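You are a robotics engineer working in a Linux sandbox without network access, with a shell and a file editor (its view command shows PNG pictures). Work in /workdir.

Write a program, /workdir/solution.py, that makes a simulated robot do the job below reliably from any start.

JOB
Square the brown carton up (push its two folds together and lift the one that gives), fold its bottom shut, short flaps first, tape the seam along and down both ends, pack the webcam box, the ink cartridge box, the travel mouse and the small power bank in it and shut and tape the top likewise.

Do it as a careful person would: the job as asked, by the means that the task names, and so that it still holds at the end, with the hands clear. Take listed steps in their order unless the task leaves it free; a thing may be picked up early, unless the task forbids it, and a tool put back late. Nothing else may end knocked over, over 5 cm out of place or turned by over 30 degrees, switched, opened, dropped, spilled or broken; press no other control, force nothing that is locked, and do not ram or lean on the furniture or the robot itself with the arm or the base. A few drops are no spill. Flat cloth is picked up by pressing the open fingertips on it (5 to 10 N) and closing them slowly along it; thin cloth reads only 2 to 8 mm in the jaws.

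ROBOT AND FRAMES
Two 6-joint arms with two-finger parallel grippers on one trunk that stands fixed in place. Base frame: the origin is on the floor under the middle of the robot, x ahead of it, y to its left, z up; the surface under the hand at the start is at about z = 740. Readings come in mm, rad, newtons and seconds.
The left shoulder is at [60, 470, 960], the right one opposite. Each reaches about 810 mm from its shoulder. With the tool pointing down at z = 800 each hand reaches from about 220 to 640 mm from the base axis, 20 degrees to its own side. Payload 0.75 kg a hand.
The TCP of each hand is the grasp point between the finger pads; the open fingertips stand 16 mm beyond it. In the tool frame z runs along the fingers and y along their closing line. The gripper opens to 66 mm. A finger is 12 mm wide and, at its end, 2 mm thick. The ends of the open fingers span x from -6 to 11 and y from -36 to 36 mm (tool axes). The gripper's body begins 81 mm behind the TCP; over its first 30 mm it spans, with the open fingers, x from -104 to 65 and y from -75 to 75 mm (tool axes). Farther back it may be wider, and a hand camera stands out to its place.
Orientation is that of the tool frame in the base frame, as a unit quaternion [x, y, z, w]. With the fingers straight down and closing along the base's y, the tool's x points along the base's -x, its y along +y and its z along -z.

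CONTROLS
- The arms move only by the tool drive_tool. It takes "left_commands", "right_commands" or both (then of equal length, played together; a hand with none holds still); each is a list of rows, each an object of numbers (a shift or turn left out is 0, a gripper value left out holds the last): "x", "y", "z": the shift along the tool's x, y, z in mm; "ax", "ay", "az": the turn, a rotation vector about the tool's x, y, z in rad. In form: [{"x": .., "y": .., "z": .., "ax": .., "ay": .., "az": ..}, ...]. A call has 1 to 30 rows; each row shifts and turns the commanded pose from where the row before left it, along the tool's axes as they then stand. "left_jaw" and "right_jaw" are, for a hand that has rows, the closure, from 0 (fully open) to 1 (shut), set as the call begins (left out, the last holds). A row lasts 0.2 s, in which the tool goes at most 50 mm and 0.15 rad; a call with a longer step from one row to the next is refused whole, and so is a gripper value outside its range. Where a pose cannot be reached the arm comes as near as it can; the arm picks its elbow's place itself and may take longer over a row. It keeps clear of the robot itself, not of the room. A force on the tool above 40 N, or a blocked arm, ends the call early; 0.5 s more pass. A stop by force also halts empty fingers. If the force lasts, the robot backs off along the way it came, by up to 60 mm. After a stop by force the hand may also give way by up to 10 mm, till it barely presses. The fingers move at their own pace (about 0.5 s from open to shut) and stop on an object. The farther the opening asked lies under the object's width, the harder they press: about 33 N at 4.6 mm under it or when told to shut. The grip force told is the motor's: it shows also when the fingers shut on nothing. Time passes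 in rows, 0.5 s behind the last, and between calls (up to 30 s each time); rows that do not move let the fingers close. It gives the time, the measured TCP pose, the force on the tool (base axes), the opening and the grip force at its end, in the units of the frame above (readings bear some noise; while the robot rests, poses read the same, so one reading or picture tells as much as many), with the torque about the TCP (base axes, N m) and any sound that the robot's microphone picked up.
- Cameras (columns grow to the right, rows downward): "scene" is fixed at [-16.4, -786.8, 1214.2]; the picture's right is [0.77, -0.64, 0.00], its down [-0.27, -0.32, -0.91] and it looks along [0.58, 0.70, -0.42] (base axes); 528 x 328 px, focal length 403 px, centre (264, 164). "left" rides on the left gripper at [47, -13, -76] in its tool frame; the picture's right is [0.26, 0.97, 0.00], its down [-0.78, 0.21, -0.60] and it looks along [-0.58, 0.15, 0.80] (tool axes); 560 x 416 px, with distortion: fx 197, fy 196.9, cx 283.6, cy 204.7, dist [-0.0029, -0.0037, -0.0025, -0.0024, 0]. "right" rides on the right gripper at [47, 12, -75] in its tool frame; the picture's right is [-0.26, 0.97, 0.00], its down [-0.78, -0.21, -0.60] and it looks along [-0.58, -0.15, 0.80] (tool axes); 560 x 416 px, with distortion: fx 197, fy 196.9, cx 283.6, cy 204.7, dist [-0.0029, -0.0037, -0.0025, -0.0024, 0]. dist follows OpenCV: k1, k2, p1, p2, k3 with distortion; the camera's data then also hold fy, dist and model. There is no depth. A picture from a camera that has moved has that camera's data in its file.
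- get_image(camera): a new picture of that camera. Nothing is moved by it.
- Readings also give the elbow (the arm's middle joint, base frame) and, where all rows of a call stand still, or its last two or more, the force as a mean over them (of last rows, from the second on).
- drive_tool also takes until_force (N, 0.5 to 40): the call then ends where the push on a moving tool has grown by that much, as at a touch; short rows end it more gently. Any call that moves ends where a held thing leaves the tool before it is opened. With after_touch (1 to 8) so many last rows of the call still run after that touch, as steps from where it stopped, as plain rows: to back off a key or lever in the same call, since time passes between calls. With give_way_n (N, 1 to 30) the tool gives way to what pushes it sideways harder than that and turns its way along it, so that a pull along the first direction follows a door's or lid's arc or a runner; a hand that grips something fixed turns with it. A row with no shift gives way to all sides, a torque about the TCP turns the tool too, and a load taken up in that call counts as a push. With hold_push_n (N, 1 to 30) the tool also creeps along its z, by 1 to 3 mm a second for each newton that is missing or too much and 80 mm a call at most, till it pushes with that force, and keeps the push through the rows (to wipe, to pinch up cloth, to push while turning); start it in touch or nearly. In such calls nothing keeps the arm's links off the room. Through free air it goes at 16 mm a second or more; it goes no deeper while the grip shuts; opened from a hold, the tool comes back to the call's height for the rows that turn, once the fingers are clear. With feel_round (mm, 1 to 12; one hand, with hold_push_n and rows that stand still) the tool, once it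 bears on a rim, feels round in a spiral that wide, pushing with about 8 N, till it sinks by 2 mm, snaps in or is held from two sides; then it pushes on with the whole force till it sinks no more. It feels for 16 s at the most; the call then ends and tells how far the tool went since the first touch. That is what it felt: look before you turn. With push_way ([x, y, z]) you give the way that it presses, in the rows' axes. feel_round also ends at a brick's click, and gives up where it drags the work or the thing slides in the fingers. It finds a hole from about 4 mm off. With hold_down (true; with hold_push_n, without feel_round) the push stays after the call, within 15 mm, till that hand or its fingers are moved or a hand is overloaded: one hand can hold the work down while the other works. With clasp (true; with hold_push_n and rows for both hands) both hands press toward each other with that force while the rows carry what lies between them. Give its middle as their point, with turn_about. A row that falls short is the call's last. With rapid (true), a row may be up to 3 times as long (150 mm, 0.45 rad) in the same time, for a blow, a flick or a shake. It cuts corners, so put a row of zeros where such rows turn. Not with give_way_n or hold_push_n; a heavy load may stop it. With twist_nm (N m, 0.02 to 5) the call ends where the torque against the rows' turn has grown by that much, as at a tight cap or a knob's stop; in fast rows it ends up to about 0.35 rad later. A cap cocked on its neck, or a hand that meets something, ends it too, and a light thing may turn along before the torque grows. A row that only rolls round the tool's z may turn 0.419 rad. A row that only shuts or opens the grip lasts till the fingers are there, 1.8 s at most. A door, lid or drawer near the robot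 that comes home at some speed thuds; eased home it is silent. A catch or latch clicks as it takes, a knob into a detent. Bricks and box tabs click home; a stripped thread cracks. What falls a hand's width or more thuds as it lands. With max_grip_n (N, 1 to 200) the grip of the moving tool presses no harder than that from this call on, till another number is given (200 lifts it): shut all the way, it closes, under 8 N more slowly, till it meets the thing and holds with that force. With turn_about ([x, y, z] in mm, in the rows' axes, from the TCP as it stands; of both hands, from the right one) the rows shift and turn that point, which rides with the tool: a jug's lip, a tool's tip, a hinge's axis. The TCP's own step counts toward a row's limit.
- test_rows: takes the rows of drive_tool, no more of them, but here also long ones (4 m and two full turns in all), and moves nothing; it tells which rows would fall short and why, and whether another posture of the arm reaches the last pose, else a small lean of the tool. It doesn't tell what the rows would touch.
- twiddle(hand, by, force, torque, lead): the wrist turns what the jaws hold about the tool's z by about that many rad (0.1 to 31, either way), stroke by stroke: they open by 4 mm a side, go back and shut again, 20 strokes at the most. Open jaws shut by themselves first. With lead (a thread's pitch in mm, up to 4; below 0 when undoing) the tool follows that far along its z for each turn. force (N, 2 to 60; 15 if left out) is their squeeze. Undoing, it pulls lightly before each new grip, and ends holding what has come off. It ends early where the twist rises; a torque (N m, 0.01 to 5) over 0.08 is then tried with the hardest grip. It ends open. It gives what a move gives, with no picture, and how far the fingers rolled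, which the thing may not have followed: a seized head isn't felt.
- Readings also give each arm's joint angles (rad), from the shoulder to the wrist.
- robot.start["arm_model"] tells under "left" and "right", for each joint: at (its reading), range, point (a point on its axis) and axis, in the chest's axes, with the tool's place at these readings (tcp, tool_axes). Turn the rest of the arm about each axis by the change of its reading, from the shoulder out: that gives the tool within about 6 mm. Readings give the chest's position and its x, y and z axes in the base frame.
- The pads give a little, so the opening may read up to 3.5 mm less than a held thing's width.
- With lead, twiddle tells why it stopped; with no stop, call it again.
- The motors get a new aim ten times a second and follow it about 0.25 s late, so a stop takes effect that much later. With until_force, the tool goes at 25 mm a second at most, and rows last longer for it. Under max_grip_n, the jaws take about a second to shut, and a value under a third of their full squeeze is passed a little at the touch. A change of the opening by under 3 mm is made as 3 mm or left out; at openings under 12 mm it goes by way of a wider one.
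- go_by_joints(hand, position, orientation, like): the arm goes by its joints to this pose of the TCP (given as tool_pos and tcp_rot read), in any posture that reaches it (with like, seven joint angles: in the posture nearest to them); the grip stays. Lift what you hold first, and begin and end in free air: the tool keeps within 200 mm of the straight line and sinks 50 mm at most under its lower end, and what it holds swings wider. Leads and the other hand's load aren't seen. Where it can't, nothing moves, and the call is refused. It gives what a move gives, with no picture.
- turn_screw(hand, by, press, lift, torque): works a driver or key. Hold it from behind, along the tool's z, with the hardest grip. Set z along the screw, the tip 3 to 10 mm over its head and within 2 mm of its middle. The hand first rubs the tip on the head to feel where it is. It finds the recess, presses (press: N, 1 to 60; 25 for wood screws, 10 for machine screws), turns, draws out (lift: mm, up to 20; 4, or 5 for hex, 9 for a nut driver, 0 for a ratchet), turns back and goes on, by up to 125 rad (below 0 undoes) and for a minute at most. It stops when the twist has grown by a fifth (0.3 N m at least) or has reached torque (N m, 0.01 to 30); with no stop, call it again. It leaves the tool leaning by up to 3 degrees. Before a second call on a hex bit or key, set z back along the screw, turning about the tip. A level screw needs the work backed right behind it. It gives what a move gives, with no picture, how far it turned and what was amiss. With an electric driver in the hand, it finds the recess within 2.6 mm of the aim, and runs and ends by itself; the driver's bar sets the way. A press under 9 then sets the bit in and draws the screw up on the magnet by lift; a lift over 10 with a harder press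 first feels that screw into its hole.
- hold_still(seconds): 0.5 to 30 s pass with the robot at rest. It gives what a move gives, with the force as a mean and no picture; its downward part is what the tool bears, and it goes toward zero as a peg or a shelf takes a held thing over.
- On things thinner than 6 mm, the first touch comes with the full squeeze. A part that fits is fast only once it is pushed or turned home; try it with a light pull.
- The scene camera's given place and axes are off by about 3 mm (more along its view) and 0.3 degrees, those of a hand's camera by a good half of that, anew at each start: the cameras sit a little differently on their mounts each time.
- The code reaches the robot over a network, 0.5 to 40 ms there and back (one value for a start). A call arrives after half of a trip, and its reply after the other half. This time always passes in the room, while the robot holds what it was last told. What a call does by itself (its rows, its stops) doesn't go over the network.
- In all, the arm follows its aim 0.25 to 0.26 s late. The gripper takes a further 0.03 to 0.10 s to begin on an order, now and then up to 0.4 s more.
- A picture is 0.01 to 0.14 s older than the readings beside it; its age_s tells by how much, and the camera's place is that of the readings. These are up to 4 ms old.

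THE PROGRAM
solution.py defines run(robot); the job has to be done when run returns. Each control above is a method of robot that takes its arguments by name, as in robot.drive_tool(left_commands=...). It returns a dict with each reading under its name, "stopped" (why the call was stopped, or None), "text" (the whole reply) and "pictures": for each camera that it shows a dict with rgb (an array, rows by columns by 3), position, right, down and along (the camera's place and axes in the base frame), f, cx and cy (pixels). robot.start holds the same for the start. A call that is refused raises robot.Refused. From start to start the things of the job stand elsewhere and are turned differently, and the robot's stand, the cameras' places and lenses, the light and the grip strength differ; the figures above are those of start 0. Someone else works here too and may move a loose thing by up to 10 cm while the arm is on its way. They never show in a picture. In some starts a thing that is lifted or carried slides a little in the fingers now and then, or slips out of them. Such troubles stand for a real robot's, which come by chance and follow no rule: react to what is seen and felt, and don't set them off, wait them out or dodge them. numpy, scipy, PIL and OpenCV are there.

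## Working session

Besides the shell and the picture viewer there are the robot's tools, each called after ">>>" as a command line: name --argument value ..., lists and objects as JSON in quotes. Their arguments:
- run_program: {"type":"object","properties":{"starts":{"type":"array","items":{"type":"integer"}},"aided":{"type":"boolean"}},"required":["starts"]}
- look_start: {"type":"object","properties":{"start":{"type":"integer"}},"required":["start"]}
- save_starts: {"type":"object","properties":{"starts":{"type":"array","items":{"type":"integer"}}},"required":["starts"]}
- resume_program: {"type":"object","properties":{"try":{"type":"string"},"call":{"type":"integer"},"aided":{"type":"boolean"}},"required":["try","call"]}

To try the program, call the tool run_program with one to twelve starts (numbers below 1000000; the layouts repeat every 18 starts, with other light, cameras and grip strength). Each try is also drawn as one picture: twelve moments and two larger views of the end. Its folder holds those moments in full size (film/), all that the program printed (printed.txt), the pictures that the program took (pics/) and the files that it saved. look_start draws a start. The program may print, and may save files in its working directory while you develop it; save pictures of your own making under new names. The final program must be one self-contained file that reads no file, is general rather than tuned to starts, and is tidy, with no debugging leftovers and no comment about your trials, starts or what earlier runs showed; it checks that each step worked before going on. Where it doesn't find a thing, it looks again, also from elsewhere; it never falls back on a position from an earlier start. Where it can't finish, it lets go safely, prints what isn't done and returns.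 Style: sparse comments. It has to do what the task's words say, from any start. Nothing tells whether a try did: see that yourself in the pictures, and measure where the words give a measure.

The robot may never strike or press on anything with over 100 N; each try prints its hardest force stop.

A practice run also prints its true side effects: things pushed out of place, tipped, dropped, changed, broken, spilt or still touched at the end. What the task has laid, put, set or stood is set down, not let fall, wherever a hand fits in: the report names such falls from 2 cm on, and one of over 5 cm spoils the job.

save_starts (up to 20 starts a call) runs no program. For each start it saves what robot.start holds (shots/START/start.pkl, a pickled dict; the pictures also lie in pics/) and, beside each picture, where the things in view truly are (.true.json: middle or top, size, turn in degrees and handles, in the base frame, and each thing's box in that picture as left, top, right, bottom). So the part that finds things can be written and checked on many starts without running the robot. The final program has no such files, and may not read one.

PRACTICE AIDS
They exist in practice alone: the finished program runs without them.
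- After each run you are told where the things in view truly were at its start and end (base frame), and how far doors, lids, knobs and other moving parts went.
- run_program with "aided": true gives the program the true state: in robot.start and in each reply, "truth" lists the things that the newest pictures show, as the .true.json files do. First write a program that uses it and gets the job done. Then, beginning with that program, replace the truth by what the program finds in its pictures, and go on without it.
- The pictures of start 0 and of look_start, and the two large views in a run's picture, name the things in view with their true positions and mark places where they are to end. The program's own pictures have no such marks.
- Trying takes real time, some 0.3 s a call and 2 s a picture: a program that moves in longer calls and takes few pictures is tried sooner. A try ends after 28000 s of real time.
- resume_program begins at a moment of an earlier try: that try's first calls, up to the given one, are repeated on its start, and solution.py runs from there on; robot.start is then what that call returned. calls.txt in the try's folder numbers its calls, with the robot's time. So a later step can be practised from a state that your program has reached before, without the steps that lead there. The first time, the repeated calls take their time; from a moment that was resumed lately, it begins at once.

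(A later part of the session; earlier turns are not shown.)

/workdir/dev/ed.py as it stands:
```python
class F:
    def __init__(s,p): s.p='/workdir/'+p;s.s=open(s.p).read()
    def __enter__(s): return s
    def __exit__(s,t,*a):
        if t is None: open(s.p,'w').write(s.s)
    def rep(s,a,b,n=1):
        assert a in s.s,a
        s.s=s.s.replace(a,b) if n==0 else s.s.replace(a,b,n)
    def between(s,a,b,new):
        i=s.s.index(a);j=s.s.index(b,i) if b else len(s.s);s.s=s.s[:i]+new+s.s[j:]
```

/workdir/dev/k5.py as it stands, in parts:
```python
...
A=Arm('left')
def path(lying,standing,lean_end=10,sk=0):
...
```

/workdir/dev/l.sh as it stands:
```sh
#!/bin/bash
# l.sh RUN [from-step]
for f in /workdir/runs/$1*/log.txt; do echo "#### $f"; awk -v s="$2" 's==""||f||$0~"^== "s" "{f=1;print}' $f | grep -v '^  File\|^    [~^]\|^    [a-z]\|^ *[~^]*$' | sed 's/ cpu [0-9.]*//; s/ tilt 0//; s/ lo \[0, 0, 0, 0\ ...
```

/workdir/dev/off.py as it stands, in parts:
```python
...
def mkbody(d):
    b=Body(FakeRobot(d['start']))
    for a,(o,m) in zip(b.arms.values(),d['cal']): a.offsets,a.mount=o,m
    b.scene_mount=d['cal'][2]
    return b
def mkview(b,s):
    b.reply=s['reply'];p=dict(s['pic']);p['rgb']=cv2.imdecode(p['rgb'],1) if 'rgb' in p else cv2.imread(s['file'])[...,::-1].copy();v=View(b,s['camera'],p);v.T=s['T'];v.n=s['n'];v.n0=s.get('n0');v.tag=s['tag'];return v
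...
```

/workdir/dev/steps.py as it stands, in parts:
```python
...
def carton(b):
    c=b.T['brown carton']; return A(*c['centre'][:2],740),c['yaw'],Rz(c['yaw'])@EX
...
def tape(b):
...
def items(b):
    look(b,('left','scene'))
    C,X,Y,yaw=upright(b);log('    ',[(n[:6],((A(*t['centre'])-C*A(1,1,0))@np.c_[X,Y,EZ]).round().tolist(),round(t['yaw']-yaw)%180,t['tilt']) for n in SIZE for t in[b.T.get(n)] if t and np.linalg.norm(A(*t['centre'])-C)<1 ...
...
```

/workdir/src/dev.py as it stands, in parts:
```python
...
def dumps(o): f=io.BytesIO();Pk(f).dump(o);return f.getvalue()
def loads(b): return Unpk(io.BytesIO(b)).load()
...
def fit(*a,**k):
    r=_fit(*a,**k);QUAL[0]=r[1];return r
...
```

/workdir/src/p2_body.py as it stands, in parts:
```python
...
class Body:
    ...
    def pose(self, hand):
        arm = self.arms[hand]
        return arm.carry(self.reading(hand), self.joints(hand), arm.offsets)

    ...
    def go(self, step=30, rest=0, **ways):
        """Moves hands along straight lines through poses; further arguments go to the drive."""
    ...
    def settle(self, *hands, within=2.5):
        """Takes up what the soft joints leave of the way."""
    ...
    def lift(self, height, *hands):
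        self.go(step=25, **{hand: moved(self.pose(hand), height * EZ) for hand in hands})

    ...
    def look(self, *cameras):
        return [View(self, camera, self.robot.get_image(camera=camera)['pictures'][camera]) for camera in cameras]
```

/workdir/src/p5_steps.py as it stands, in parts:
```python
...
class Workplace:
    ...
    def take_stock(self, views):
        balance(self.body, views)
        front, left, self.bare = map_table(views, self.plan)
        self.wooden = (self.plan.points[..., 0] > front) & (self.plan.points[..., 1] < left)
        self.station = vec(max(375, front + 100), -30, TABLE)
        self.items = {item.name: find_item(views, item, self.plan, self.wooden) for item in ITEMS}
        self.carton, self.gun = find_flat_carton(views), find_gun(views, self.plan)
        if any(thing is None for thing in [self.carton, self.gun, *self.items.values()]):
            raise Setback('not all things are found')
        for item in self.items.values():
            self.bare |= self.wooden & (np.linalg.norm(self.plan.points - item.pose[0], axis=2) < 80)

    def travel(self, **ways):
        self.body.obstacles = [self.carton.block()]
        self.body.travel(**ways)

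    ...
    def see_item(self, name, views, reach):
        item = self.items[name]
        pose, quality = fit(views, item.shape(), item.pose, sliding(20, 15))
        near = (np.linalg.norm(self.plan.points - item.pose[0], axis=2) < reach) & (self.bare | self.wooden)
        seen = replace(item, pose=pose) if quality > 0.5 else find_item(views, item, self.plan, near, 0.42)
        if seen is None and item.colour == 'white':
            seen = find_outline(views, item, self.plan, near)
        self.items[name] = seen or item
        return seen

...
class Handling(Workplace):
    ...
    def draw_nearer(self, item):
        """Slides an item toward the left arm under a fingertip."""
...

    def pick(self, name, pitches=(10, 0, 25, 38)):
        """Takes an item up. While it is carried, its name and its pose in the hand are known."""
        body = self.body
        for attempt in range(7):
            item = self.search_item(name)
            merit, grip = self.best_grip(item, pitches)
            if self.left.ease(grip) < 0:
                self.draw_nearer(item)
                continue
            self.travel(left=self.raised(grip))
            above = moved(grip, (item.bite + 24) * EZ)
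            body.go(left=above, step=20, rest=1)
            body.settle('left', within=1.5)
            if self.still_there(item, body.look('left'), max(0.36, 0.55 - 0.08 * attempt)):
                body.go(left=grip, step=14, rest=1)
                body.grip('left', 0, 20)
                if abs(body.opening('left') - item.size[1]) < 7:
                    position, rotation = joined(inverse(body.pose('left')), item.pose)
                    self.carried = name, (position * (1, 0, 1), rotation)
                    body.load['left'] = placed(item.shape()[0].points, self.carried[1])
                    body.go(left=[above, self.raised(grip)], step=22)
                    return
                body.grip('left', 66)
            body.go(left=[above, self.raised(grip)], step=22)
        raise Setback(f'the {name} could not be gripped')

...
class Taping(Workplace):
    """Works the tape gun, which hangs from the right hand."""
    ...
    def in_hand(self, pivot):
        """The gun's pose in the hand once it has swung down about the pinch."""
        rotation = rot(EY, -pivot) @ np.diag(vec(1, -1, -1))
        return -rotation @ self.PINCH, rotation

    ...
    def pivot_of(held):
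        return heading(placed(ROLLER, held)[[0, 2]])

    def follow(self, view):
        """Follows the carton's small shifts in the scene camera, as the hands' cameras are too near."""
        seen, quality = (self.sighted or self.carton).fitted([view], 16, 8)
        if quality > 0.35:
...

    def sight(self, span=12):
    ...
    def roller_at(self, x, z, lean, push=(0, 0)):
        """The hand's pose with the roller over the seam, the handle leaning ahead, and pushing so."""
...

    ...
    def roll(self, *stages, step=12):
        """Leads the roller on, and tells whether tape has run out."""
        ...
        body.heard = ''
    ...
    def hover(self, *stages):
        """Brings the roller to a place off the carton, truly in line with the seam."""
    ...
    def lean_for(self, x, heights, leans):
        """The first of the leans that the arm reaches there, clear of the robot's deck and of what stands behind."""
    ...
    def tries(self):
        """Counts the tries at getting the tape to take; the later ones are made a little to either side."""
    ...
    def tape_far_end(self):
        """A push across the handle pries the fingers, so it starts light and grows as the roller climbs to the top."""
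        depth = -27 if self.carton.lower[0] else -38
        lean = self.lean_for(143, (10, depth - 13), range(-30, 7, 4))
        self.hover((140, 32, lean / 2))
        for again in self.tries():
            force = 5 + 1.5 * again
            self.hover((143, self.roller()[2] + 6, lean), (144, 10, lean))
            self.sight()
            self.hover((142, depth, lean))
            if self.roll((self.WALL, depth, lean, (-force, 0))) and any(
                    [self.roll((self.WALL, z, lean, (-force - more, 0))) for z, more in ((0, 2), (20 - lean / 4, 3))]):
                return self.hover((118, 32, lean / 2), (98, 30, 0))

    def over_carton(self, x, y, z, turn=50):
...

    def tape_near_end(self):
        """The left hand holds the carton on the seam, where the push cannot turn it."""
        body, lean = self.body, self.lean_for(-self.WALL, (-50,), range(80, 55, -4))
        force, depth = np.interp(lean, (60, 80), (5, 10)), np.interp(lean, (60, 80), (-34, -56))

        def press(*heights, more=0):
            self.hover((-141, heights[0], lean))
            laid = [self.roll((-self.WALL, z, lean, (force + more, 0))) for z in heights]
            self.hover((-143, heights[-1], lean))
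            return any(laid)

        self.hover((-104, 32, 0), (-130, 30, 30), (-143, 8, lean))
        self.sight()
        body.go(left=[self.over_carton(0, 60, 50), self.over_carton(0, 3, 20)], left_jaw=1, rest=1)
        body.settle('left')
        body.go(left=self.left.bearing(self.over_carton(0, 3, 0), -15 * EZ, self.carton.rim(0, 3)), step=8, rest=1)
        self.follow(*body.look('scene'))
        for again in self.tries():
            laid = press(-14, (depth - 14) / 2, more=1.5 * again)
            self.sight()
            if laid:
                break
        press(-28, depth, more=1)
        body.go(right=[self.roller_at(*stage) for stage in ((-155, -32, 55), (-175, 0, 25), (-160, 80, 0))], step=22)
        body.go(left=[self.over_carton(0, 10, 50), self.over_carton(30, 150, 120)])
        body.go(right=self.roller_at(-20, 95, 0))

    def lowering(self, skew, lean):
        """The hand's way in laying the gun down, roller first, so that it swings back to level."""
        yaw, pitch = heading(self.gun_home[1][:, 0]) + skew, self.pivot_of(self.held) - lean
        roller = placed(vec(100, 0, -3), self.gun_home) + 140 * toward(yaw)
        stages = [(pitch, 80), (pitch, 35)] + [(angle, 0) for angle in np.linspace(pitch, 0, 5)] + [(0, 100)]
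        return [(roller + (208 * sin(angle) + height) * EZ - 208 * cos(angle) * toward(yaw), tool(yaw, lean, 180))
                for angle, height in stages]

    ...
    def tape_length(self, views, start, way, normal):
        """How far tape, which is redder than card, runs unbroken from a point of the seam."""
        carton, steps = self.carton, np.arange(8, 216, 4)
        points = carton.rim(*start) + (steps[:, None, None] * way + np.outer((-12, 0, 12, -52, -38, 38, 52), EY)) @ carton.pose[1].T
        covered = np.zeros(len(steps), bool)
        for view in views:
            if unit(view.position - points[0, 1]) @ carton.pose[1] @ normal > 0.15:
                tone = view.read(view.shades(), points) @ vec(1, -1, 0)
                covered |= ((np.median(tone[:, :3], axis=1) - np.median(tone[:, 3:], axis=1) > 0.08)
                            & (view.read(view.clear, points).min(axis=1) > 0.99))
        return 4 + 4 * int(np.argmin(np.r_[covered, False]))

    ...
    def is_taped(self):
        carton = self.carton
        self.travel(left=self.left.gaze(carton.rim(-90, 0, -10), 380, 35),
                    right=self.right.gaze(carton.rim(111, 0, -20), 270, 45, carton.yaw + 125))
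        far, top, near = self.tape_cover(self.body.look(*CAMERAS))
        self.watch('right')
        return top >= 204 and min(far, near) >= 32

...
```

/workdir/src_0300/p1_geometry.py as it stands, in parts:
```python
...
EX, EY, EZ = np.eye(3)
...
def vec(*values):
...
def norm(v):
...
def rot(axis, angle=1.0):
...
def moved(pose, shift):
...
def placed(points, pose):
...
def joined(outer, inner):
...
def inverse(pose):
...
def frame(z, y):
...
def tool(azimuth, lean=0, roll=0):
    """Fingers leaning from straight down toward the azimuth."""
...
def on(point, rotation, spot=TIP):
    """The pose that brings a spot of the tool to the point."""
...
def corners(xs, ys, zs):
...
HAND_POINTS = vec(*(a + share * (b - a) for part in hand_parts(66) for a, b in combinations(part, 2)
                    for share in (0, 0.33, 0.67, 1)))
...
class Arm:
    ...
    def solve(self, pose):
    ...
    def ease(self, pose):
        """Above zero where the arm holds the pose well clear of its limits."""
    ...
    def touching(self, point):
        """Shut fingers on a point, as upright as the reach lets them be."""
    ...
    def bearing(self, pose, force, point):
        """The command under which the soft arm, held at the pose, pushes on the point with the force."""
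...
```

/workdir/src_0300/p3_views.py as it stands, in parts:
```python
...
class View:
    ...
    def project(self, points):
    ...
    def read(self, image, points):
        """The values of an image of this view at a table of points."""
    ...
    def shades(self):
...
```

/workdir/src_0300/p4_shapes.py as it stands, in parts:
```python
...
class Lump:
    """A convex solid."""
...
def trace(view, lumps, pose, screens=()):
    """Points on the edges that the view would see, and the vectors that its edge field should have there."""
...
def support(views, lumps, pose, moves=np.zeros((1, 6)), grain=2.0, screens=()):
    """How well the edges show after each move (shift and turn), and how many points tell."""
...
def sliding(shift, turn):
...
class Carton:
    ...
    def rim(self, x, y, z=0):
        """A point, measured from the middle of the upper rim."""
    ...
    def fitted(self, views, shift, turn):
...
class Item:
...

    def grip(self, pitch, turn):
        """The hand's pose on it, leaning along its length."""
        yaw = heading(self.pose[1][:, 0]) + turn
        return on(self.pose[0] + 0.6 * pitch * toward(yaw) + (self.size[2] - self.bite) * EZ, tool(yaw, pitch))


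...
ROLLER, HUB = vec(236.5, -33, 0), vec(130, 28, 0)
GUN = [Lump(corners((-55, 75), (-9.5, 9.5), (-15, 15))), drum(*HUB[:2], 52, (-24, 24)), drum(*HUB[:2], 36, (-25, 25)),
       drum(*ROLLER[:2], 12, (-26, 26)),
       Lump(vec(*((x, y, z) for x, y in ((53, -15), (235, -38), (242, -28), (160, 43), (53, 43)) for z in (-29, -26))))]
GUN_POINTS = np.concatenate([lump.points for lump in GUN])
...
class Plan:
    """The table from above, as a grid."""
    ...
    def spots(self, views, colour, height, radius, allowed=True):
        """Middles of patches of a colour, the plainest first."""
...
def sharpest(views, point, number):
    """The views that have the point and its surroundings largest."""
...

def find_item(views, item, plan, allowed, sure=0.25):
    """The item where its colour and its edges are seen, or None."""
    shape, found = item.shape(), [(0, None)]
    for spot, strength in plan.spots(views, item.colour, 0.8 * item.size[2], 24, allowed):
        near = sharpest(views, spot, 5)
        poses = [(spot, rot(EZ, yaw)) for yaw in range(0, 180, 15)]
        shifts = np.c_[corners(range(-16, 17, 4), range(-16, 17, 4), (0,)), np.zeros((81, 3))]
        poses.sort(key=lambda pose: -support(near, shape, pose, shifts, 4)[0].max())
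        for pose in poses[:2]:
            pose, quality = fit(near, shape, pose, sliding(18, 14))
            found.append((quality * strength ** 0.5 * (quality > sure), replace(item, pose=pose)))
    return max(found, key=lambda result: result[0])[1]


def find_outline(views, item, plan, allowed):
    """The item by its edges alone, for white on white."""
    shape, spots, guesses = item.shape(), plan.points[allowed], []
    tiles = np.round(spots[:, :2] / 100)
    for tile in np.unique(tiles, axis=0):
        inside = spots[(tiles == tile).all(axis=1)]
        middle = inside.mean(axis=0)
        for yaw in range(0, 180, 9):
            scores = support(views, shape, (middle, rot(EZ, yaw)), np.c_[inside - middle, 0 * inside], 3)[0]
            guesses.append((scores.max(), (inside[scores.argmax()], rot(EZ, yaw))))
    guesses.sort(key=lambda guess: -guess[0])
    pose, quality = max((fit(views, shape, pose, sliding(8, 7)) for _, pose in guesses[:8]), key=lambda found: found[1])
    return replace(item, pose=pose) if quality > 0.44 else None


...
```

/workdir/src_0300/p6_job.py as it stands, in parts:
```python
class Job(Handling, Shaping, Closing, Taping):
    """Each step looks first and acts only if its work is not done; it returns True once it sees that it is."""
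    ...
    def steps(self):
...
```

View /workdir/v/a.png

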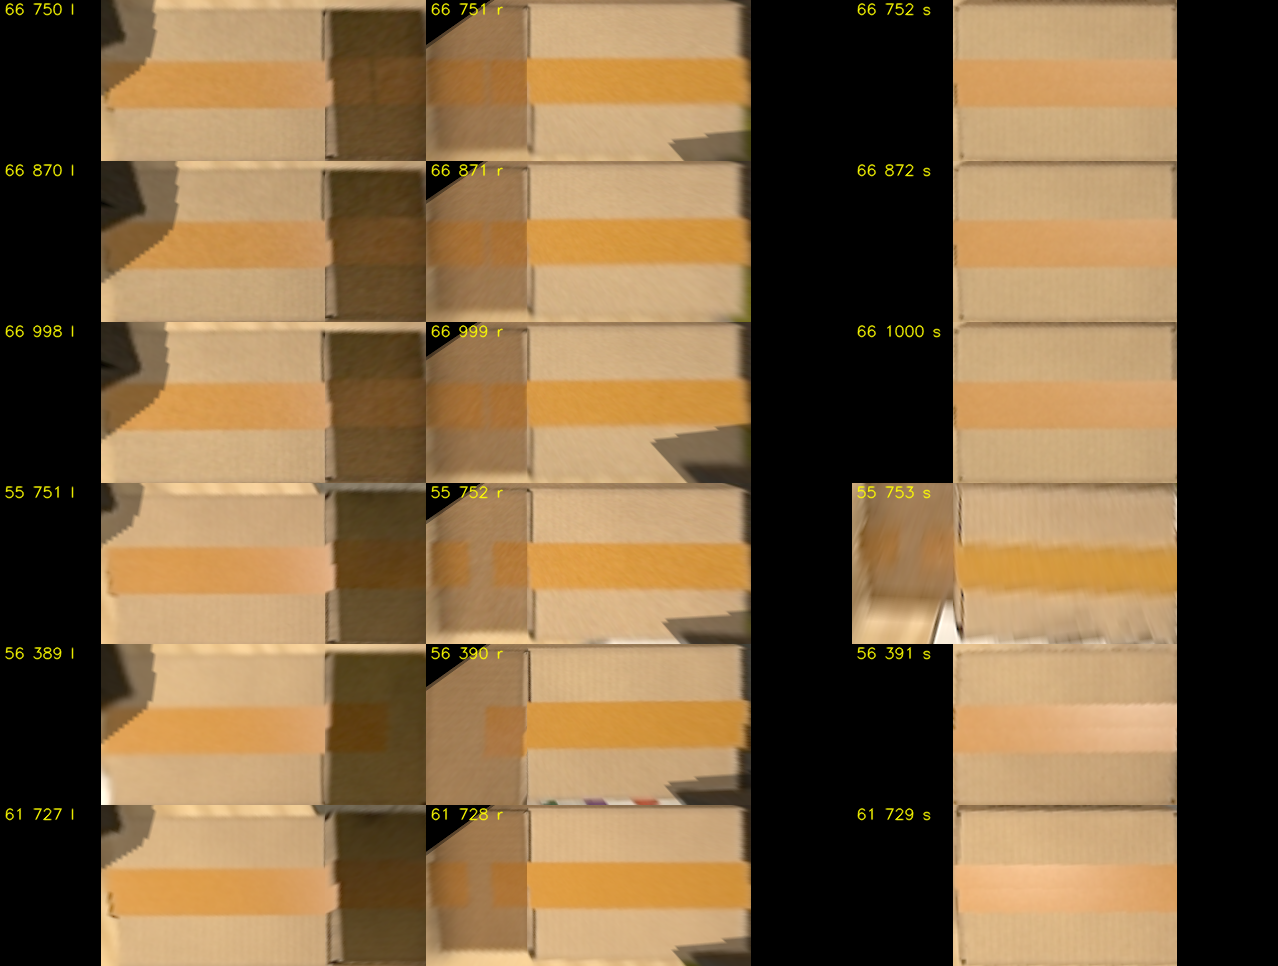

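```bash
cd /workdir; export OMP_NUM_THREADS=1 OPENBLAS_NUM_THREADS=1; cat > dev/m6.py <<'E'
exec(open('/workdir/dev/off.py').read())
import re
out=[]
for f in sorted(glob.glob('/workdir/runs/082*/data.pkl')):
    run=f.split('/')[-2];d=loads(open(f,'rb').read());b=mkbody(d);b.gains=d['gains']
    F=sorted(glob.glob(os.path.dirname(f)+'/pics/*.png'),key=lambda f:int(os.path.basename(f).split('_')[0]))
    for s,ff in zip(d['shots'][::-1],F[::-1]): s['file']=ff
    S={s['n']:s for s in d['shots']}
    for i,m in enumerate(d['marks']):
        if m['what']=='tape':
            c=[x for x in d['marks'][i+2:]+[m]][0]['carton']
            out.append(dict(run=run,n=m['n'],shots=[S[m['n']-k] for k in(2,1,0)],cal=d['cal'],gains=d['gains'],start=d['start'],carton=m['carton']))
open('/workdir/v/tape.pkl','wb').write(dumps(out))
for e in out:
    b=mkbody(e);b.gains=e['gains'];W=[mkview(b,s) for s in e['shots']];c=e['carton'].fitted(W,20,7)[0];steps=np.arange(8,76,4)
    s=''
    for start,n,v in(((113,0,0),EX,W[1]),((-113,0,0),-EX,W[0])):
        P=c.rim(*start)+(steps[:,None,None]*-EZ+np.outer((-12,0,12,-52,-38,38,52),EY))@c.pose[1].T
        t=v.read(v.shades(),P)@vec(1,-1,0);s+=' |'+''.join('%3.0f'%x for x in 100*(np.median(t[:,:3],1)-np.median(t[:,3:],1)))
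    print(e['run'][-2:],'%4d'%e['n'],s)
E
python dev/m6.py; for r in 55 56 57 61 65 63 70; do dev/l.sh 082_start$r seal | grep -m3 'roll \[124' | cut -c1-120; done
```

```text
55  379  | 18 17 17 17 17 16 15 15 12  6 -0 -1 -1 -2 -1 -1  1 | 22 21 22 20 21 21 22 22 22 21 22 21 17  8  1 -0  1
55  753  | 22 19 18 17 16 16 17 18 12  4  2  0  0 -0  4 11 15 | 22 19 18 19 19 18 18 18 18 18 18 17 17 18 19 19 18
56  391  | 16 16 16 16 16 17 15 13  6  1 -0 -2  0  0 -0 -1  0 | 17 22 22 22 24 22 21 22 23 23 24 24 23 20 16  9  2
57  450  | 18 18 18 17 18 16 16 14  6  2  1  0 -0  0  1  0  0 |  2  1 -1 -0  0  0 -1 -1  1  0 -1 -1 -0  1 -0 -1 -1
57  605  | 21 18 18 17 18 17 18 15  8  2  0 -0 -0  1 -0 -0 -0 |  2  2  0 -0 -1 -1 -1 -2  0  0 -0 -0 -0  0  0  1  0
57  752  | 20 18 18 19 18 17 17 15  8  2  2  1  1  0 -1 -0  1 |  2  0  1  0  0  0  0 -1 -1  0 -1 -1  0 -0 -1 -0  0
57  902  | 19 18 17 17 17 17 17 14  8  2  2  1 -0 -0  1 -0  0 |  2 -0  0  1  0 -0 -0 -1 -1 -0  0 -0  0  1  1 -0 -0
57 1008  | 17 15 17 15 16 16 15 14  6  3 -0 -0 -1 -0 -1  0 -0 | 22 24 23 22 23 24 24 24 23 23 24 24 24 21 14  5  1
57 1378  | 21 19 19 18 18 18 17 16 13  4  1  1  0  1  3 11 14 | 23 23 22 22 21 22 22 21 21 22 23 23 23 22 22 21 19
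60  379  | 17 16 16 18 18 17 16 17 17 17 17 16 14  4  1  1  0 | 13 21 25 27 26 25 23 24 24 21 13  5  3  3  3  2  2
60  783  | 17 16 15 16 16 15 11  7 11 16 16 16 15 15 15 15 15 | 14 13 10  7  1  0 -2 -3  0  1  0 -0 -0 -0 -1  2  0
60  904  | 18 18 18 18 18 17 16 12  9 12 15 16 18 16 17 17 14 | 13 17 17 13 12 12 12 12 11 10 13 12 11 12 12  9  7
61  377  | 19 18 17 17 17 17 17 15 11  3  1 -0  0 -0 -0  0  1 | 26 25 23 24 24 23 23 23 23 23 23 23 22 17  8  2 -1
61  729  | 19 17 17 18 18 17 17 16 12  5  1  1  0  1  5 11 15 | 18 23 18 18 17 16 16 16 16 14 15 16 17 16 15 17 17
63  416  | 19 17 18 17 18 17 17 17 18 17 17 16 18 17 13  8  2 | 20 21 20 20 20 20 20 16  9  3 -0 -1 -1 -1 -1  1 -1
63  780  | 19 19 17 18 19 18 17 16 11 10 13 17 15 17 17 17 18 | 11 18 23 20 19 17 18 17 18 17 17 16 17 16 14 11 10
65  440  | 16 16 16 15 16 16 14 11  4  1  1 -0  0  0 -0 -0  0 | 24 22 22 21 19 20 21 21 20 21 21 19 14  6  1  1 -1
65  815  | 17 16 17 17 16 16 14  8  2  0  0  0  1  7 13 15 17 | 22 19 17 16 15 16 19 18 18 15 14 14 15 15 15 17 15
66  360  | 18 17 16 17 17 16 18 17 19 20 18 19 16 10  5  2  1 | 21 22 19 19 21 21 19 19 17 18 18 18 14  9  2 -2 -0
66  752  | 21 19 17 18 19 18 18 16 14  9 11 15 16 17 17 17 16 | 13  9  8  6 10 10  9 11  9  6  9 11 11 10  9  9  9
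66  872  | 21 19 17 17 19 17 18 16 13 10 12 16 17 16 16 17 16 | 18 13 10  9  8  6  9 11 11 10 11 11 11 12 13 11 11
66 1000  | 20 18 18 17 18 17 18 17 13 10 12 17 16 17 16 16 16 | 14  9  9 10 11 10  9  8  9 11 12 10  8 10 11 10  9
68  426  | 17 16 17 16 17 18 16 17 18 19 17 17 18 14  6  1 -1 | 23 20 19 20 23 22 20 21 22 22 21 21 17  8  2  1 -1
69  350  | 17 16 16 15 15 15 14 15 14 10  6  1  1  1  0 -0 -0 | 21 19 20 19 20 20 20 19 19 19 19 20 16  8  2  2  0
69  718  | 21 18 18 17 17 17 16 16 16 16 16 15 15 12  9 11 13 | 24 23 21 22 21 21 20 21 21 21 20 19 19 18 18 18 18
70  378  | 19 19 18 18 19 19 19 19 18 18 18 15  7  1 -0  0 -0 | 27 26 26 25 24 24 24 24 23 23 24 22 18  9  3  1  1
70  744  | 21 19 18 17 18 18 17 15 10  9 14 17 17 17 17 16 16 | 22 21 22 21 20 22 21 21 21 19 20 18 18 18 18 17 17
71  359  | 17 17 16 16 17 16 17 17 18 18 18 17 12  4  0  0 -0 | 21 24 25 24 23 24 24 23 24 25 25 24 24 22 14  5 -0
71  759  | 22 18 18 18 18 18 17 17 17 17 16 17 16 16 16 16 16 | 19 18 19 19 17 18 17 16 16 17 17 18 18 17 17 16 15
 315 421s roll [124,-38,-2,[-5.0,0.0]] rip [119. 3. -34.] op 21.9  err true [126. 2. -35.] box [-1. -1.] -0.4
 317 422s roll [124,0,-2,[-7.0,0.0]] rip [73. 8. 17.] op 21.9  err true [77. 17. 14.] box [-1. -1.] -0.4
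 319 424s roll [124,20.0,-2,[-8.0,0.0]] - [69. 3. 38.] op 21.9  err true [72. 10. 36.] box [-1. -1.] -0.4
 319 436s roll [124,-38,-6,[-5.0,0.0]] rip [119. 4. -29.] op 22.0  err true [127. 1. -32.] box [-4. 0.] 0.3
 321 437s roll [124,0,-6,[-7.0,0.0]] rip [75. 9. 21.] op 21.7  err true [76. 5. 17.] box [-4. -0.] 0.3
 323 439s roll [124,22.0,-6,[-8.0,0.0]] - [69. 5. 44.] op 21.7  err true [69. 2. 41.] box [-4. -0.] 0.3
 350 490s roll [124,-38,6,[-5.0,0.0]] rip [118. -3. -35.] op 22.0  err true [125. -5. -35.] box [-2. -3.] -1.0
 352 491s roll [124,0,6,[-7.0,0.0]] rip [68. 11. 14.] op 21.7  err true [69. 6. 13.] box [-2. -3.] -0.9
 354 493s roll [124,18.0,6,[-8.0,0.0]] - [64. 6. 32.] op 21.7  err true [65. 5. 31.] box [-2. -3.] -0.9
 306 404s roll [124,-38,-6,[-5.0,0.0]] rip [118. -1. -33.] op 21.8  err true [124. -1. -29.] box [-1. 1.] -0.3
 308 405s roll [124,0,-6,[-7.0,0.0]] rip [71. 8. 18.] op 21.8  err true [72. 13. 22.] box [-1. -0.] -0.3
 310 407s roll [124,22.0,-6,[-8.0,0.0]] - [65. 3. 42.] op 21.8  err true [69. 8. 44.] box [-1. -0.] -0.3
 364 501s roll [124,-38,-2,[-5.0,0.0]] rip [121. -1. -36.] op 22.0  err true [126. 1. -37.] box [-8. 1.] 0.6
 366 503s roll [124,0,-2,[-7.0,0.0]] rip [73. 10. 16.] op 21.8  err true [76. 10. 14.] box [-8. 1.] 0.6
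 368 504s roll [124,20.0,-2,[-8.0,0.0]] - [69. 5. 36.] op 21.8  err true [70. 5. 34.] box [-8. 1.] 0.6
 353 493s roll [124,-38,-2,[-5.0,0.0]] rip [121. 1. -36.] op 22.0  err true [126. 4. -39.] box [-2. 1.] 1.0
 355 495s roll [124,0,-2,[-7.0,0.0]] rip [107. 4. 11.] op 22.4  err true [121. 7. 5.] box [-2. 1.] 1.0
 357 496s roll [124,20.0,-2,[-8.0,0.0]] - [67. 10. 36.] op 21.7  err true [68. 11. 31.] box [-2. 1.] 1.0
 315 438s roll [124,-38,-10,[-5.0,0.0]] rip [119. -3. -38.] op 21.8  err true [126. -1. -42.] box [-8. 1.] 0.9
 317 439s roll [124,0,-10,[-7.0,0.0]] rip [103. 4. 16.] op 22.4  err true [115. 6. 11.] box [-8. 1.] 0.9
 319 440s roll [124,22.0,-10,[-8.0,0.0]] - [73. 5. 39.] op 21.8  err true [76. 6. 36.] box [-8. 1.] 1.0
```

```bash
cd /workdir; export OMP_NUM_THREADS=1 OPENBLAS_NUM_THREADS=1; cat > dev/m7.py <<'E'
exec(open('/workdir/dev/off.py').read())
D=loads(open('/workdir/v/sight.pkl','rb').read())
for r,n in(('57',382),('60',715),('66',714),('55',342)):
    e=[e for e in D if e['run'].endswith('start'+r) and e['n']==n][0];c=e['carton'];A=Arm('left');b=mkbody(e);b.gains=e['gains'];v=mkview(b,[x for x in D if x['run']==e['run']][0]['shots'][0]);b.reply=e['shots'][1]['reply']
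    G=placed(np.r_[GUN_POINTS],e['g']);H=placed(HAND_POINTS,e['h']);print(r,A.solve(on(c.rim(-50,160,100),tool(c.yaw-65,38,-90))).round())
    for x,y,z,turn,lean,roll in((-120,10,110,100,20,0),(-110,30,120,110,20,0),(-100,40,110,110,30,0),(-80,40,100,110,30,0),(-80,40,100,90,30,30),(-60,20,90,90,30,45),(-60,40,90,70,30,60)):
        p=on(c.rim(x,y,z),tool(c.yaw-turn,lean,roll));P=placed(HAND_POINTS,p);v.position=placed(vec(47,-13,-76),p);v.axes=p[1]@frame(vec(-.58,.15,.8),vec(-.78,.21,-.6))
        pts,_=trace(v,GUN,e['g']);px=[v.project(placed(q,e['g'])) for q in(HUB,ROLLER)]
        print('  ',(x,y,z,turn,lean,roll),A.solve(p).round(),'ease %.0f'%A.ease(p),'gap %.0f'%KDTree(np.r_[G,H]).query(P)[0].min(),np.round(px).ravel(),'cam',(placed(v.position,inverse(c.pose))-50*EZ).round(),len(pts))
E
python dev/m7.py; cat > dev/m8.py <<'E'
exec(open('/workdir/dev/off.py').read())
D=loads(open('/workdir/v/sight.pkl','rb').read())
def see(self,views,span,fr):
        hand, pinch = self.body.pose('right'), inverse(self.held)[0]
        shape = [Lump(lump.points - pinch) for lump in GUN]
        pivots = (self.pivot_of(self.held) + np.arange(-span, span + 1, 4)).clip(0, 68)
        gun = max((joined(hand, (np.zeros(3), self.in_hand(pivot)[1])) for pivot in pivots),
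                  key=lambda pose: support(views, shape, pose, grain=6)[0][0])
        screens = [Lump(placed(lump.points, joined(inverse(gun), self.carton.pose))) for lump in self.carton.shape()]
        freedom = (np.kron(np.eye(2), gun[1].T) * fr[:, None])[fr>0]
        gun, quality = fit(views, shape, gun, freedom, screens)
        return (placed(-pinch, gun), gun[1]),quality
FR=[vec(4,0,3,0,5,0),vec(4,4,3,0,5,0),vec(4,4,0,0,5,0)];R={}
for e in D:
    c=e['carton'];t=e['true'];p=placed(placed(ROLLER,e['g']),inverse(c.pose))-50.5*EZ
    if p[0]<-110 or not t: continue
    b=mkbody(e);b.gains=e['gains'];W=[mkview(b,s) for s in e['shots']]
    j=Taping.__new__(Taping);j.body=b;j.held=e['held'];j.carton=c
    st='far' if e['span']>20 or p[0]>125 else 'top97' if p[0]>70 else 'top'
    for k,fr in enumerate(FR):
        g,q=see(j,W,e['span'],fr);R.setdefault((st,k),[]).append(np.r_[placed(placed(ROLLER,g),inverse(c.pose))-placed(placed(ROLLER,e['g']),inverse(t.pose)),100*q])
for k,v in sorted(R.items()): v=np.array(v);print(k,len(v),'mean',v.mean(0),'sd',v.std(0),'max',np.abs(v).max(0))
E
python dev/m8.py
```

```text
57 [33. 24. 70. 35. 69. 20.]
   (-120, 10, 110, 100, 20, 0) [ 55.  38.  38.  19.  98. -70.] ease -14 gap 43 [ 92. 129. 258.  78.] cam [-120.   84.  182.] 408
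   (-110, 30, 120, 110, 20, 0) [ 53.  49.  16.  22. 112. -78.] ease -30 gap 57 [134. 166. 256. 102.] cam [-97. 103. 192.] 222
   (-100, 40, 110, 110, 30, 0) [ 48.  45.  29.  31. 105. -83.] ease -24 gap 66 [133. 166. 250.  96.] cam [-83. 123. 168.] 210
   (-80, 40, 100, 110, 30, 0) [ 47.  55.  11.  32. 111. -80.] ease -37 gap 83 [108. 174. 228. 103.] cam [-63. 123. 158.] 190
   (-80, 40, 100, 90, 30, 30) [  47.   36.   47.   28.   87. -101.] ease -2 gap 80 [111. 224. 207. 122.] cam [-69. 125. 158.] 101
   (-60, 20, 90, 90, 30, 45) [  49.   45.   32.   28.   91. -112.] ease -21 gap 87 [117. 268. 183. 149.] cam [-38. 101. 150.] 26
   (-60, 40, 90, 70, 30, 60) [  49.   32.   56.   24.   73. -114.] ease 15 gap 87 [108. 298. 182. 172.] cam [-56. 121. 154.] 17
60 [35. 18. 94. 41. 53. 11.]
   (-120, 10, 110, 100, 20, 0) [ 59.  28.  69.  19.  76. -73.] ease 45 gap 19 [103. 140. 257.  69.] cam [-120.   84.  182.] 402
   (-110, 30, 120, 110, 20, 0) [ 56.  31.  64.  20.  83. -84.] ease 31 gap 33 [142. 174. 254.  95.] cam [-97. 103. 192.] 226
   (-100, 40, 110, 110, 30, 0) [ 51.  32.  67.  30.  82. -92.] ease 39 gap 44 [140. 177. 248.  87.] cam [-83. 123. 168.] 198
   (-80, 40, 100, 110, 30, 0) [ 50.  36.  61.  30.  83. -92.] ease 24 gap 60 [114. 186. 226.  95.] cam [-63. 123. 158.] 164
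   (-80, 40, 100, 90, 30, 30) [  51.   28.   75.   30.   68. -107.] ease 60 gap 58 [120. 234. 202. 115.] cam [-69. 125. 158.] 114
   (-60, 20, 90, 90, 30, 45) [  52.   34.   67.   29.   69. -119.] ease 39 gap 69 [122. 278. 177. 143.] cam [-38. 101. 150.] 69
   (-60, 40, 90, 70, 30, 60) [  52.   26.   80.   26.   55. -117.] ease 76 gap 67 [117. 307. 176. 166.] cam [-56. 121. 154.] 50
66 [34. 19. 93. 41. 54. 11.]
   (-120, 10, 110, 100, 20, 0) [ 59.  28.  70.  19.  76. -73.] ease 46 gap 12 [112. 165. 257.  79.] cam [-120.   84.  182.] 280
   (-110, 30, 120, 110, 20, 0) [ 56.  30.  64.  20.  84. -84.] ease 32 gap 29 [150. 191. 255. 103.] cam [-97. 103. 192.] 179
   (-100, 40, 110, 110, 30, 0) [ 50.  31.  67.  30.  82. -92.] ease 39 gap 42 [149. 193. 249.  97.] cam [-83. 123. 168.] 183
   (-80, 40, 100, 110, 30, 0) [ 49.  36.  61.  30.  84. -92.] ease 25 gap 57 [122. 203. 226. 105.] cam [-63. 123. 158.] 145
   (-80, 40, 100, 90, 30, 30) [  50.   28.   75.   30.   68. -107.] ease 60 gap 57 [133. 247. 206. 124.] cam [-69. 125. 158.] 106
   (-60, 20, 90, 90, 30, 45) [  51.   34.   67.   29.   69. -120.] ease 39 gap 67 [136. 288. 182. 151.] cam [-38. 101. 150.] 57
   (-60, 40, 90, 70, 30, 60) [  52.   26.   80.   26.   55. -118.] ease 76 gap 60 [133. 317. 181. 174.] cam [-56. 121. 154.] 62
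55 [34. 22. 74. 36. 69. 18.]
   (-120, 10, 110, 100, 20, 0) [ 57.  33.  47.  19.  94. -72.] ease -1 gap 39 [102. 135. 263.  78.] cam [-120.   84.  182.] 397
   (-110, 30, 120, 110, 20, 0) [ 55.  39.  35.  21. 104. -82.] ease -18 gap 53 [142. 169. 260. 101.] cam [-97. 103. 192.] 203
   (-100, 40, 110, 110, 30, 0) [ 50.  39.  40.  31. 101. -87.] ease -11 gap 63 [140. 168. 254.  95.] cam [-83. 123. 168.] 201
   (-80, 40, 100, 110, 30, 0) [ 49.  46.  28.  31. 105. -85.] ease -25 gap 80 [116. 177. 232. 103.] cam [-63. 123. 158.] 178
   (-80, 40, 100, 90, 30, 30) [  49.   32.   53.   29.   85. -103.] ease 10 gap 77 [119. 224. 210. 121.] cam [-69. 125. 158.] 104
   (-60, 20, 90, 90, 30, 45) [  51.   39.   43.   28.   88. -115.] ease -8 gap 85 [124. 267. 186. 146.] cam [-38. 101. 150.] 49
   (-60, 40, 90, 70, 30, 60) [  51.   28.   62.   24.   72. -116.] ease 28 gap 85 [116. 296. 185. 170.] cam [-56. 121. 154.] 45
('far', 0) 61 mean [ 0.4  0.1 -0.7 56.4] sd [3.4 2.4 1.7 9. ] max [ 7.3  5.7  7.4 75.9]
('far', 1) 61 mean [ 0.5  0.1 -0.9 57.9] sd [3.6 2.5 1.9 8.3] max [10.4  6.6  7.1 75.4]
('far', 2) 61 mean [ 0.5 -1.1 -1.4 55. ] sd [4.  3.2 1.9 5.8] max [11.3  9.2  6.8 67.4]
('top', 0) 80 mean [ 2.  -1.7 -1.1 55.6] sd [2.9 3.3 2.8 4.8] max [ 9.4 10.8 10.  63.7]
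('top', 1) 80 mean [ 2.  -2.  -2.1 57.2] sd [3.9 4.3 3.2 4.1] max [10.6 14.1 11.6 65.2]
('top', 2) 80 mean [ 2.2 -1.9 -1.8 55.7] sd [4.1 4.  3.2 4.4] max [11.  11.8 12.5 64.3]
('top97', 0) 29 mean [-2.9  0.2 -0.7 61.2] sd [6.1 2.5 2.2 3.7] max [23.3  7.6  6.4 69.5]
('top97', 1) 29 mean [-0.9  0.2 -0.6 62.7] sd [6.8 2.6 2.  3.4] max [24.   7.4  4.7 70.6]
('top97', 2) 29 mean [-0.4  0.1 -0.5 63.3] sd [6.7 2.6 1.8 3. ] max [26.1  9.1  3.9 69.9]
```

```bash
cd /workdir; export OMP_NUM_THREADS=1 OPENBLAS_NUM_THREADS=1; cat > /tmp/e1.py <<'E'
exec(open('dev/ed.py').read())
with F('src/p5_steps.py') as f:
    f.rep("""        depth = -27 if self.carton.lower[0] else -38
        lean = self.lean_for(143, (10, depth - 13), range(-30, 7, 4))
""","""        depth = -35 if self.carton.lower[0] else -48
        lean = self.lean_for(143, (10, depth - 8), range(-30, 7, 4))
""")
    f.rep("""            if self.roll((self.WALL, depth, lean, (-force, 0))) and any(
                    [self.roll((self.WALL, z, lean, (-force - more, 0))) for z, more in ((0, 2), (20 - lean / 4, 3))]):
""","""            climb = ((-18, 1), (0, 2), (20 - lean / 4, 3))
            if self.roll((self.WALL, depth, lean, (-force, 0))) and any(
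                    [self.roll((self.WALL, z, lean, (-force - more, 0))) for z, more in climb]):
""")
    f.between("    def tape_near_end(self):","    def lowering",'''    def sight_and_hold(self):
        """The left hand looks back at the gun, then holds the carton on the seam, where the push cannot turn it."""
        body = self.body
        body.go(left=on(vec(*self.carton.rim(-100, 45)[:2], 1025), tool(self.carton.yaw - 96, 22)), left_jaw=1, rest=1)
        self.sight()
        body.go(left=[self.over_carton(0, 50, 60), self.over_carton(0, 3, 20)], rest=1)
        body.settle('left')
        body.go(left=self.left.bearing(self.over_carton(0, 3, 0), -15 * EZ, self.carton.rim(0, 3)), step=8, rest=1)
        self.follow(*body.look('scene'))

    def tape_near_end(self):
        body, lean = self.body, self.lean_for(-self.WALL, (-50,), range(80, 55, -4))
        force, depth = np.interp(lean, (60, 80), (5, 10)), np.interp(lean, (60, 80), (-40, -56))

        def press(*heights, more=0):
            self.hover((-141, heights[0], lean))
            laid = [self.roll((-self.WALL, z, lean, (force + more, 0))) for z in heights]
            self.hover((-143, heights[-1], lean))
            return any(laid)

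        self.hover((-104, 32, 0), (-130, 30, 30), (-143, 8, lean))
        for again in self.tries():
            self.sight_and_hold()
            if press(-14, (depth - 14) / 2, more=1.5 * again):
                break
            self.hover((-143, 8, lean))
            body.go(left=self.over_carton(0, 50, 60))
        press(-30, depth, more=1)
        body.go(right=[self.roller_at(*stage) for stage in ((-155, -32, 55), (-175, 0, 25), (-160, 80, 0))], step=22)
        body.go(left=[self.over_carton(0, 10, 50), self.over_carton(30, 150, 120)])
        body.go(right=self.roller_at(-20, 95, 0))

''')
    f.rep("axis=1) > 0.08)","axis=1) > 0.05)")
    f.rep("min(far, near) >= 32","min(far, near) >= 36")
E
python /tmp/e1.py; sed -i 's/^    for x,y,z,turn,lean,roll in(.*/    for x,y,z,turn,lean,roll in((-100,45,1025-c.rim(0,0)[2],96,22,0),):/' dev/m7.py; python dev/m7.py; dev/l.sh 082_start56 clear | awk '$1<=124 || ($1>=506 && $1<=523)' | grep -v '^ b \|^$\|==' | cut -c1-130 | head -40
```

```text
57 [33. 24. 70. 35. 69. 20.]
   (-100, 45, np.float64(108.0), 96, 22, 0) [ 50.  37.  42.  21.  95. -72.] ease -10 gap 64 [ 85. 154. 236. 107.] cam [-105.  121.  177.] 232
60 [35. 18. 94. 41. 53. 11.]
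   (-100, 45, np.float64(182.10000000000002), 96, 22, 0) [ 54.  26.  59.  21.  87. -70.] ease 21 gap 74 [147. 104. 250.  62.] cam [-105.  121.  251.] 453
66 [34. 19. 93. 41. 54. 11.]
   (-100, 45, np.float64(182.10000000000002), 96, 22, 0) [ 53.  26.  59.  21.  87. -71.] ease 21 gap 66 [152. 121. 250.  70.] cam [-105.  121.  251.] 400
55 [34. 22. 74. 36. 69. 18.]
   (-100, 45, np.float64(108.0), 96, 22, 0) [ 52.  32.  49.  21.  93. -74.] ease 3 gap 60 [ 94. 159. 240. 107.] cam [-105.  121.  177.] 219
#### /workdir/runs/082_start56/log.txt
 35 65s item ink ca 140 ([309.0,-4.0],73) ('err',[-1.0,2.0],1,0)
 40 71s still True q 0.80 [-1. 1.5]
 51 96s item ink ca 140 ([429.0,349.0],-91) ('err',[-1.0,1.0],0,0)
 53 99s item webcam 140 ([544.0,77.0],120) ('err',[-1.0,3.0],2,0)
 58 104s still True q 0.74 [-1.2 2.5]
 70 129s item webcam 140 ([524.0,351.0],-90) ('err',[0.0,0.0],0,0)
 72 132s item travel 140 ([411.0,91.0],156) ('err',[-1.0,2.0],0,0)
 77 138s still True q 0.77 [-1. 2.2]
 88 161s item travel 140 ([331.0,351.0],-88) ('err',[-2.0,2.0],2,0)
 90 164s item small 140 ([631.0,208.0],37) ('err',[-1.0,3.0],0,0)
 97 174s item small 140 ([563.0,238.0],36) ('err',[-0.0,1.0],-1,0)
 102 180s still True q 0.73 [-0.2 1.5]
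 !! 105 187.9 stopped in row 6 (left hand): the held thing left the tool; the commanded pose is now the []
 105 188s SETBACK stopped in row 6 (left hand): the held thing left the tool; the commanded pose i @ clear_table:1158 park:1148 pi
 !! 337 453.8 ['heard: rip,rip']
 !! 378 496.4 ['heard: snap']
 506 697s packed travel True ([56.0,-23.0,72.0],0)
 510 699s locate q 0.48 [377.9 -25.7 792.4] yaw -32.3 sh 90 up [0,0,0,0] lo [90,90,90,90]  err [ 1.5 -2.2] -0.6
 512 703s item small 140 None [578.0,295.0,762.0]
 514 706s item small 180 None [578.0,295.0,762.0]
 516 710s item small 450 ([831.0,226.0],90) ('err',[253.0,-69.0],71,90)
 518 719s item small 140 None [578.0,295.0,762.0]
 520 722s item small 180 None [578.0,295.0,762.0]
 522 726s item small 450 None [578.0,295.0,762.0]
 522 726s SETBACK the small power bank is not found @ pack:1200 stow:1169 park:1148 pick:1092 search_item:1023
```

```bash
cd /workdir; export OMP_NUM_THREADS=1 OPENBLAS_NUM_THREADS=1; cat > /tmp/e1.py <<'E'
exec(open('dev/ed.py').read())
with F('src/p4_shapes.py') as f:
    f.rep("""    def grip(self, pitch, turn):""","""    def rolled(self):
        return replace(self, size=(self.size[0], self.size[2], self.size[1]))

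    def attitudes(self):
        \"\"\"As it was last seen, and on its other side, where a slip may leave it; each with a weight.\"\"\"
        return [(self, 1)] + [(self.rolled(), 0.9)] * (not self.rounded and abs(self.size[1] - self.size[2]) > 5)

    def grip(self, pitch, turn):""")
    f.between("def find_item(","def find_outline",'''def find_item(views, attitudes, plan, allowed, sure=0.25):
    """The item where its colour and its edges are seen, or None."""
    found = [(0, None)]
    for item, weight in attitudes:
        shape = item.shape()
        for spot, strength in plan.spots(views, item.colour, 0.8 * item.size[2], 24, allowed):
            near = sharpest(views, spot, 5)
            poses = [(spot, rot(EZ, yaw)) for yaw in range(0, 180, 15)]
            shifts = np.c_[corners(range(-16, 17, 4), range(-16, 17, 4), (0,)), np.zeros((81, 3))]
            poses.sort(key=lambda pose: -support(near, shape, pose, shifts, 4)[0].max())
            for pose in poses[:2]:
                pose, quality = fit(near, shape, pose, sliding(18, 14))
                found.append((weight * quality * strength ** 0.5 * (quality > sure), replace(item, pose=pose)))
    return max(found, key=lambda result: result[0])[1]


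''')
with F('src/p5_steps.py') as f:
    f.rep("find_item(views, item, self.plan, self.wooden)","find_item(views, [(item, 1)], self.plan, self.wooden)")
    f.rep("""        pose, quality = fit(views, item.shape(), item.pose, sliding(20, 15))
""","""        fits = [(lying, weight, *fit(views, lying.shape(), item.pose, sliding(20, 15)))
                for lying, weight in item.attitudes()]
        lying, _, pose, quality = max(fits, key=lambda found: found[1] * found[3])
""")
    f.rep("""        seen = replace(item, pose=pose) if quality > 0.5 else find_item(views, item, self.plan, near, 0.42)
""","""        seen = replace(lying, pose=pose) if quality > 0.5 else find_item(views, item.attitudes(), self.plan, near, 0.42)
""")
    f.rep("""    def pick(self, name, pitches""","""    def lay_flat(self, item):
        \"\"\"Nudges over an item that stands on its narrow edge.\"\"\"
        way = item.pose[1][:, 1] * np.sign(item.pose[1][:, 1] @ (item.pose[0] - self.left.shoulder))
        top = item.pose[0] + (item.size[2] - 12) * EZ
        self.travel(left=self.left.touching(top - 38 * way + 70 * EZ), left_jaw=1)
        self.body.go(left=self.left.touching(top - 38 * way), step=15, rest=1)
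        self.body.settle('left')
        self.body.go(left=self.left.touching(top + 18 * way), step=8, rest=2)
        self.body.lift(70, 'left')
        self.items[item.name] = replace(item.rolled(), pose=moved(item.pose, 34 * way))

    def pick(self, name, pitches""")
    f.rep("""            if self.left.ease(grip) < 0:
                self.draw_nearer(item)
""","""            if item.size[2] > 1.6 * item.size[1]:
                self.lay_flat(item)
                continue
            if self.left.ease(grip) < 0:
                self.draw_nearer(item)
""")
E
python /tmp/e1.py; cat > dev/m9.py <<'E'
exec(open('/workdir/dev/off.py').read())
# all item sightings of a run set: does the attitude come out right?
import collections
n=0
for f in sorted(glob.glob('/workdir/runs/%s/data.pkl'%sys.argv[1])):
    run=f.split('/')[-2];d=loads(open(f,'rb').read());b=mkbody(d);b.gains=d['gains']
    F=sorted(glob.glob(os.path.dirname(f)+'/pics/*.png'),key=lambda f:int(os.path.basename(f).split('_')[0]))
    for s,ff in zip(d['shots'][::-1],F[::-1]): s['file']=ff
    S={s['n']:s for s in d['shots']};st=loads(zlib.decompress(base64.b64decode(open(os.path.dirname(f)+'/ck_clear.txt').read())))
    j=Job.__new__(Job);j.__dict__.update(st['job']);j.plan=Plan();j.body=b;o=[]
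    for m in d['marks']:
        if m['what']=='item' and m['item'].name[:3] in('ink','sma') and m['reach']==140:
            v=mkview(b,S[m['n']]);it=m['item'];j.items[it.name]=it;t=v.T.get(it.name)
            q=[fit([v],x.shape(),it.pose,sliding(20,15))[1] for x,_ in it.attitudes()]
            r=j.see_item(it.name,[v],140)
            o.append('%s %.0f/%.0f%s'%(it.name[0],100*q[0],100*q[1],'' if r and t and r.size==it.size and norm((r.pose[0]-t['centre'])[:2])<10 else ' **%d %s %s %s'%(m['n'],r and r.size,r and t and (r.pose[0]-t['centre'])[:2].round(),t and t['tilt'])))
    print(run[-2:],', '.join(o))
E
python dev/m9.py '082*'
```

```text
55 i 66/49, i 73/61, s 68/51, s 56/42, i 72/51, i 72/51, i 74/58, s 59/45, s 60/43
56 i 68/46, i 62/49, s 71/53, s 71/48, i 70/46, i 70/46, s 24/22 **512 None None 90, s 25/37 **518 None None 90, s 27/34 **536 None None 90, s 27/33 **554 None None 90, s 27/37 **572 None None 90
57 s 70/49, s 49/44, i 69/56, i 70/52, i 63/55, i 64/52, i 63/55, s 50/47, s 50/45
60 s 62/42, s 65/46, i 66/45, i 71/56, i 73/55, i 72/56, s 63/48, s 62/49
61 i 74/57, i 72/54, i 70/52, i 74/56, s 71/53, s 69/52
63 i 72/59, i 63/48, s 69/44, s 70/47, i 73/46, i 72/48, s 50/39, s 73/51
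65 s 68/54, s 14/17, s 60/39, i 72/66, i 76/56, i 73/52, i 74/52, i 73/54, s 58/41, s 58/43
66 i 70/56, i 74/48, i 77/56, i 77/56, s 62/39, s 60/41, s 57/49, s 58/51
68 i 75/59, i 66/48, s 64/42, s 52/42, i 31/30, i 68/41, i 67/54, s 55/43, s 52/45
69 s 67/54, s 70/37, i 75/57, i 76/49, i 68/57, i 67/56, i 66/59, s 69/54, s 69/53
70 i 71/58, i 16/11, i 65/49, s 69/44, s 67/47, i 70/55, i 69/54, s 67/44, s 67/42
71 s 66/47, s 6/8, s 73/54, s 62/46, i 69/48, i 69/47, s 64/49, s 64/49
```

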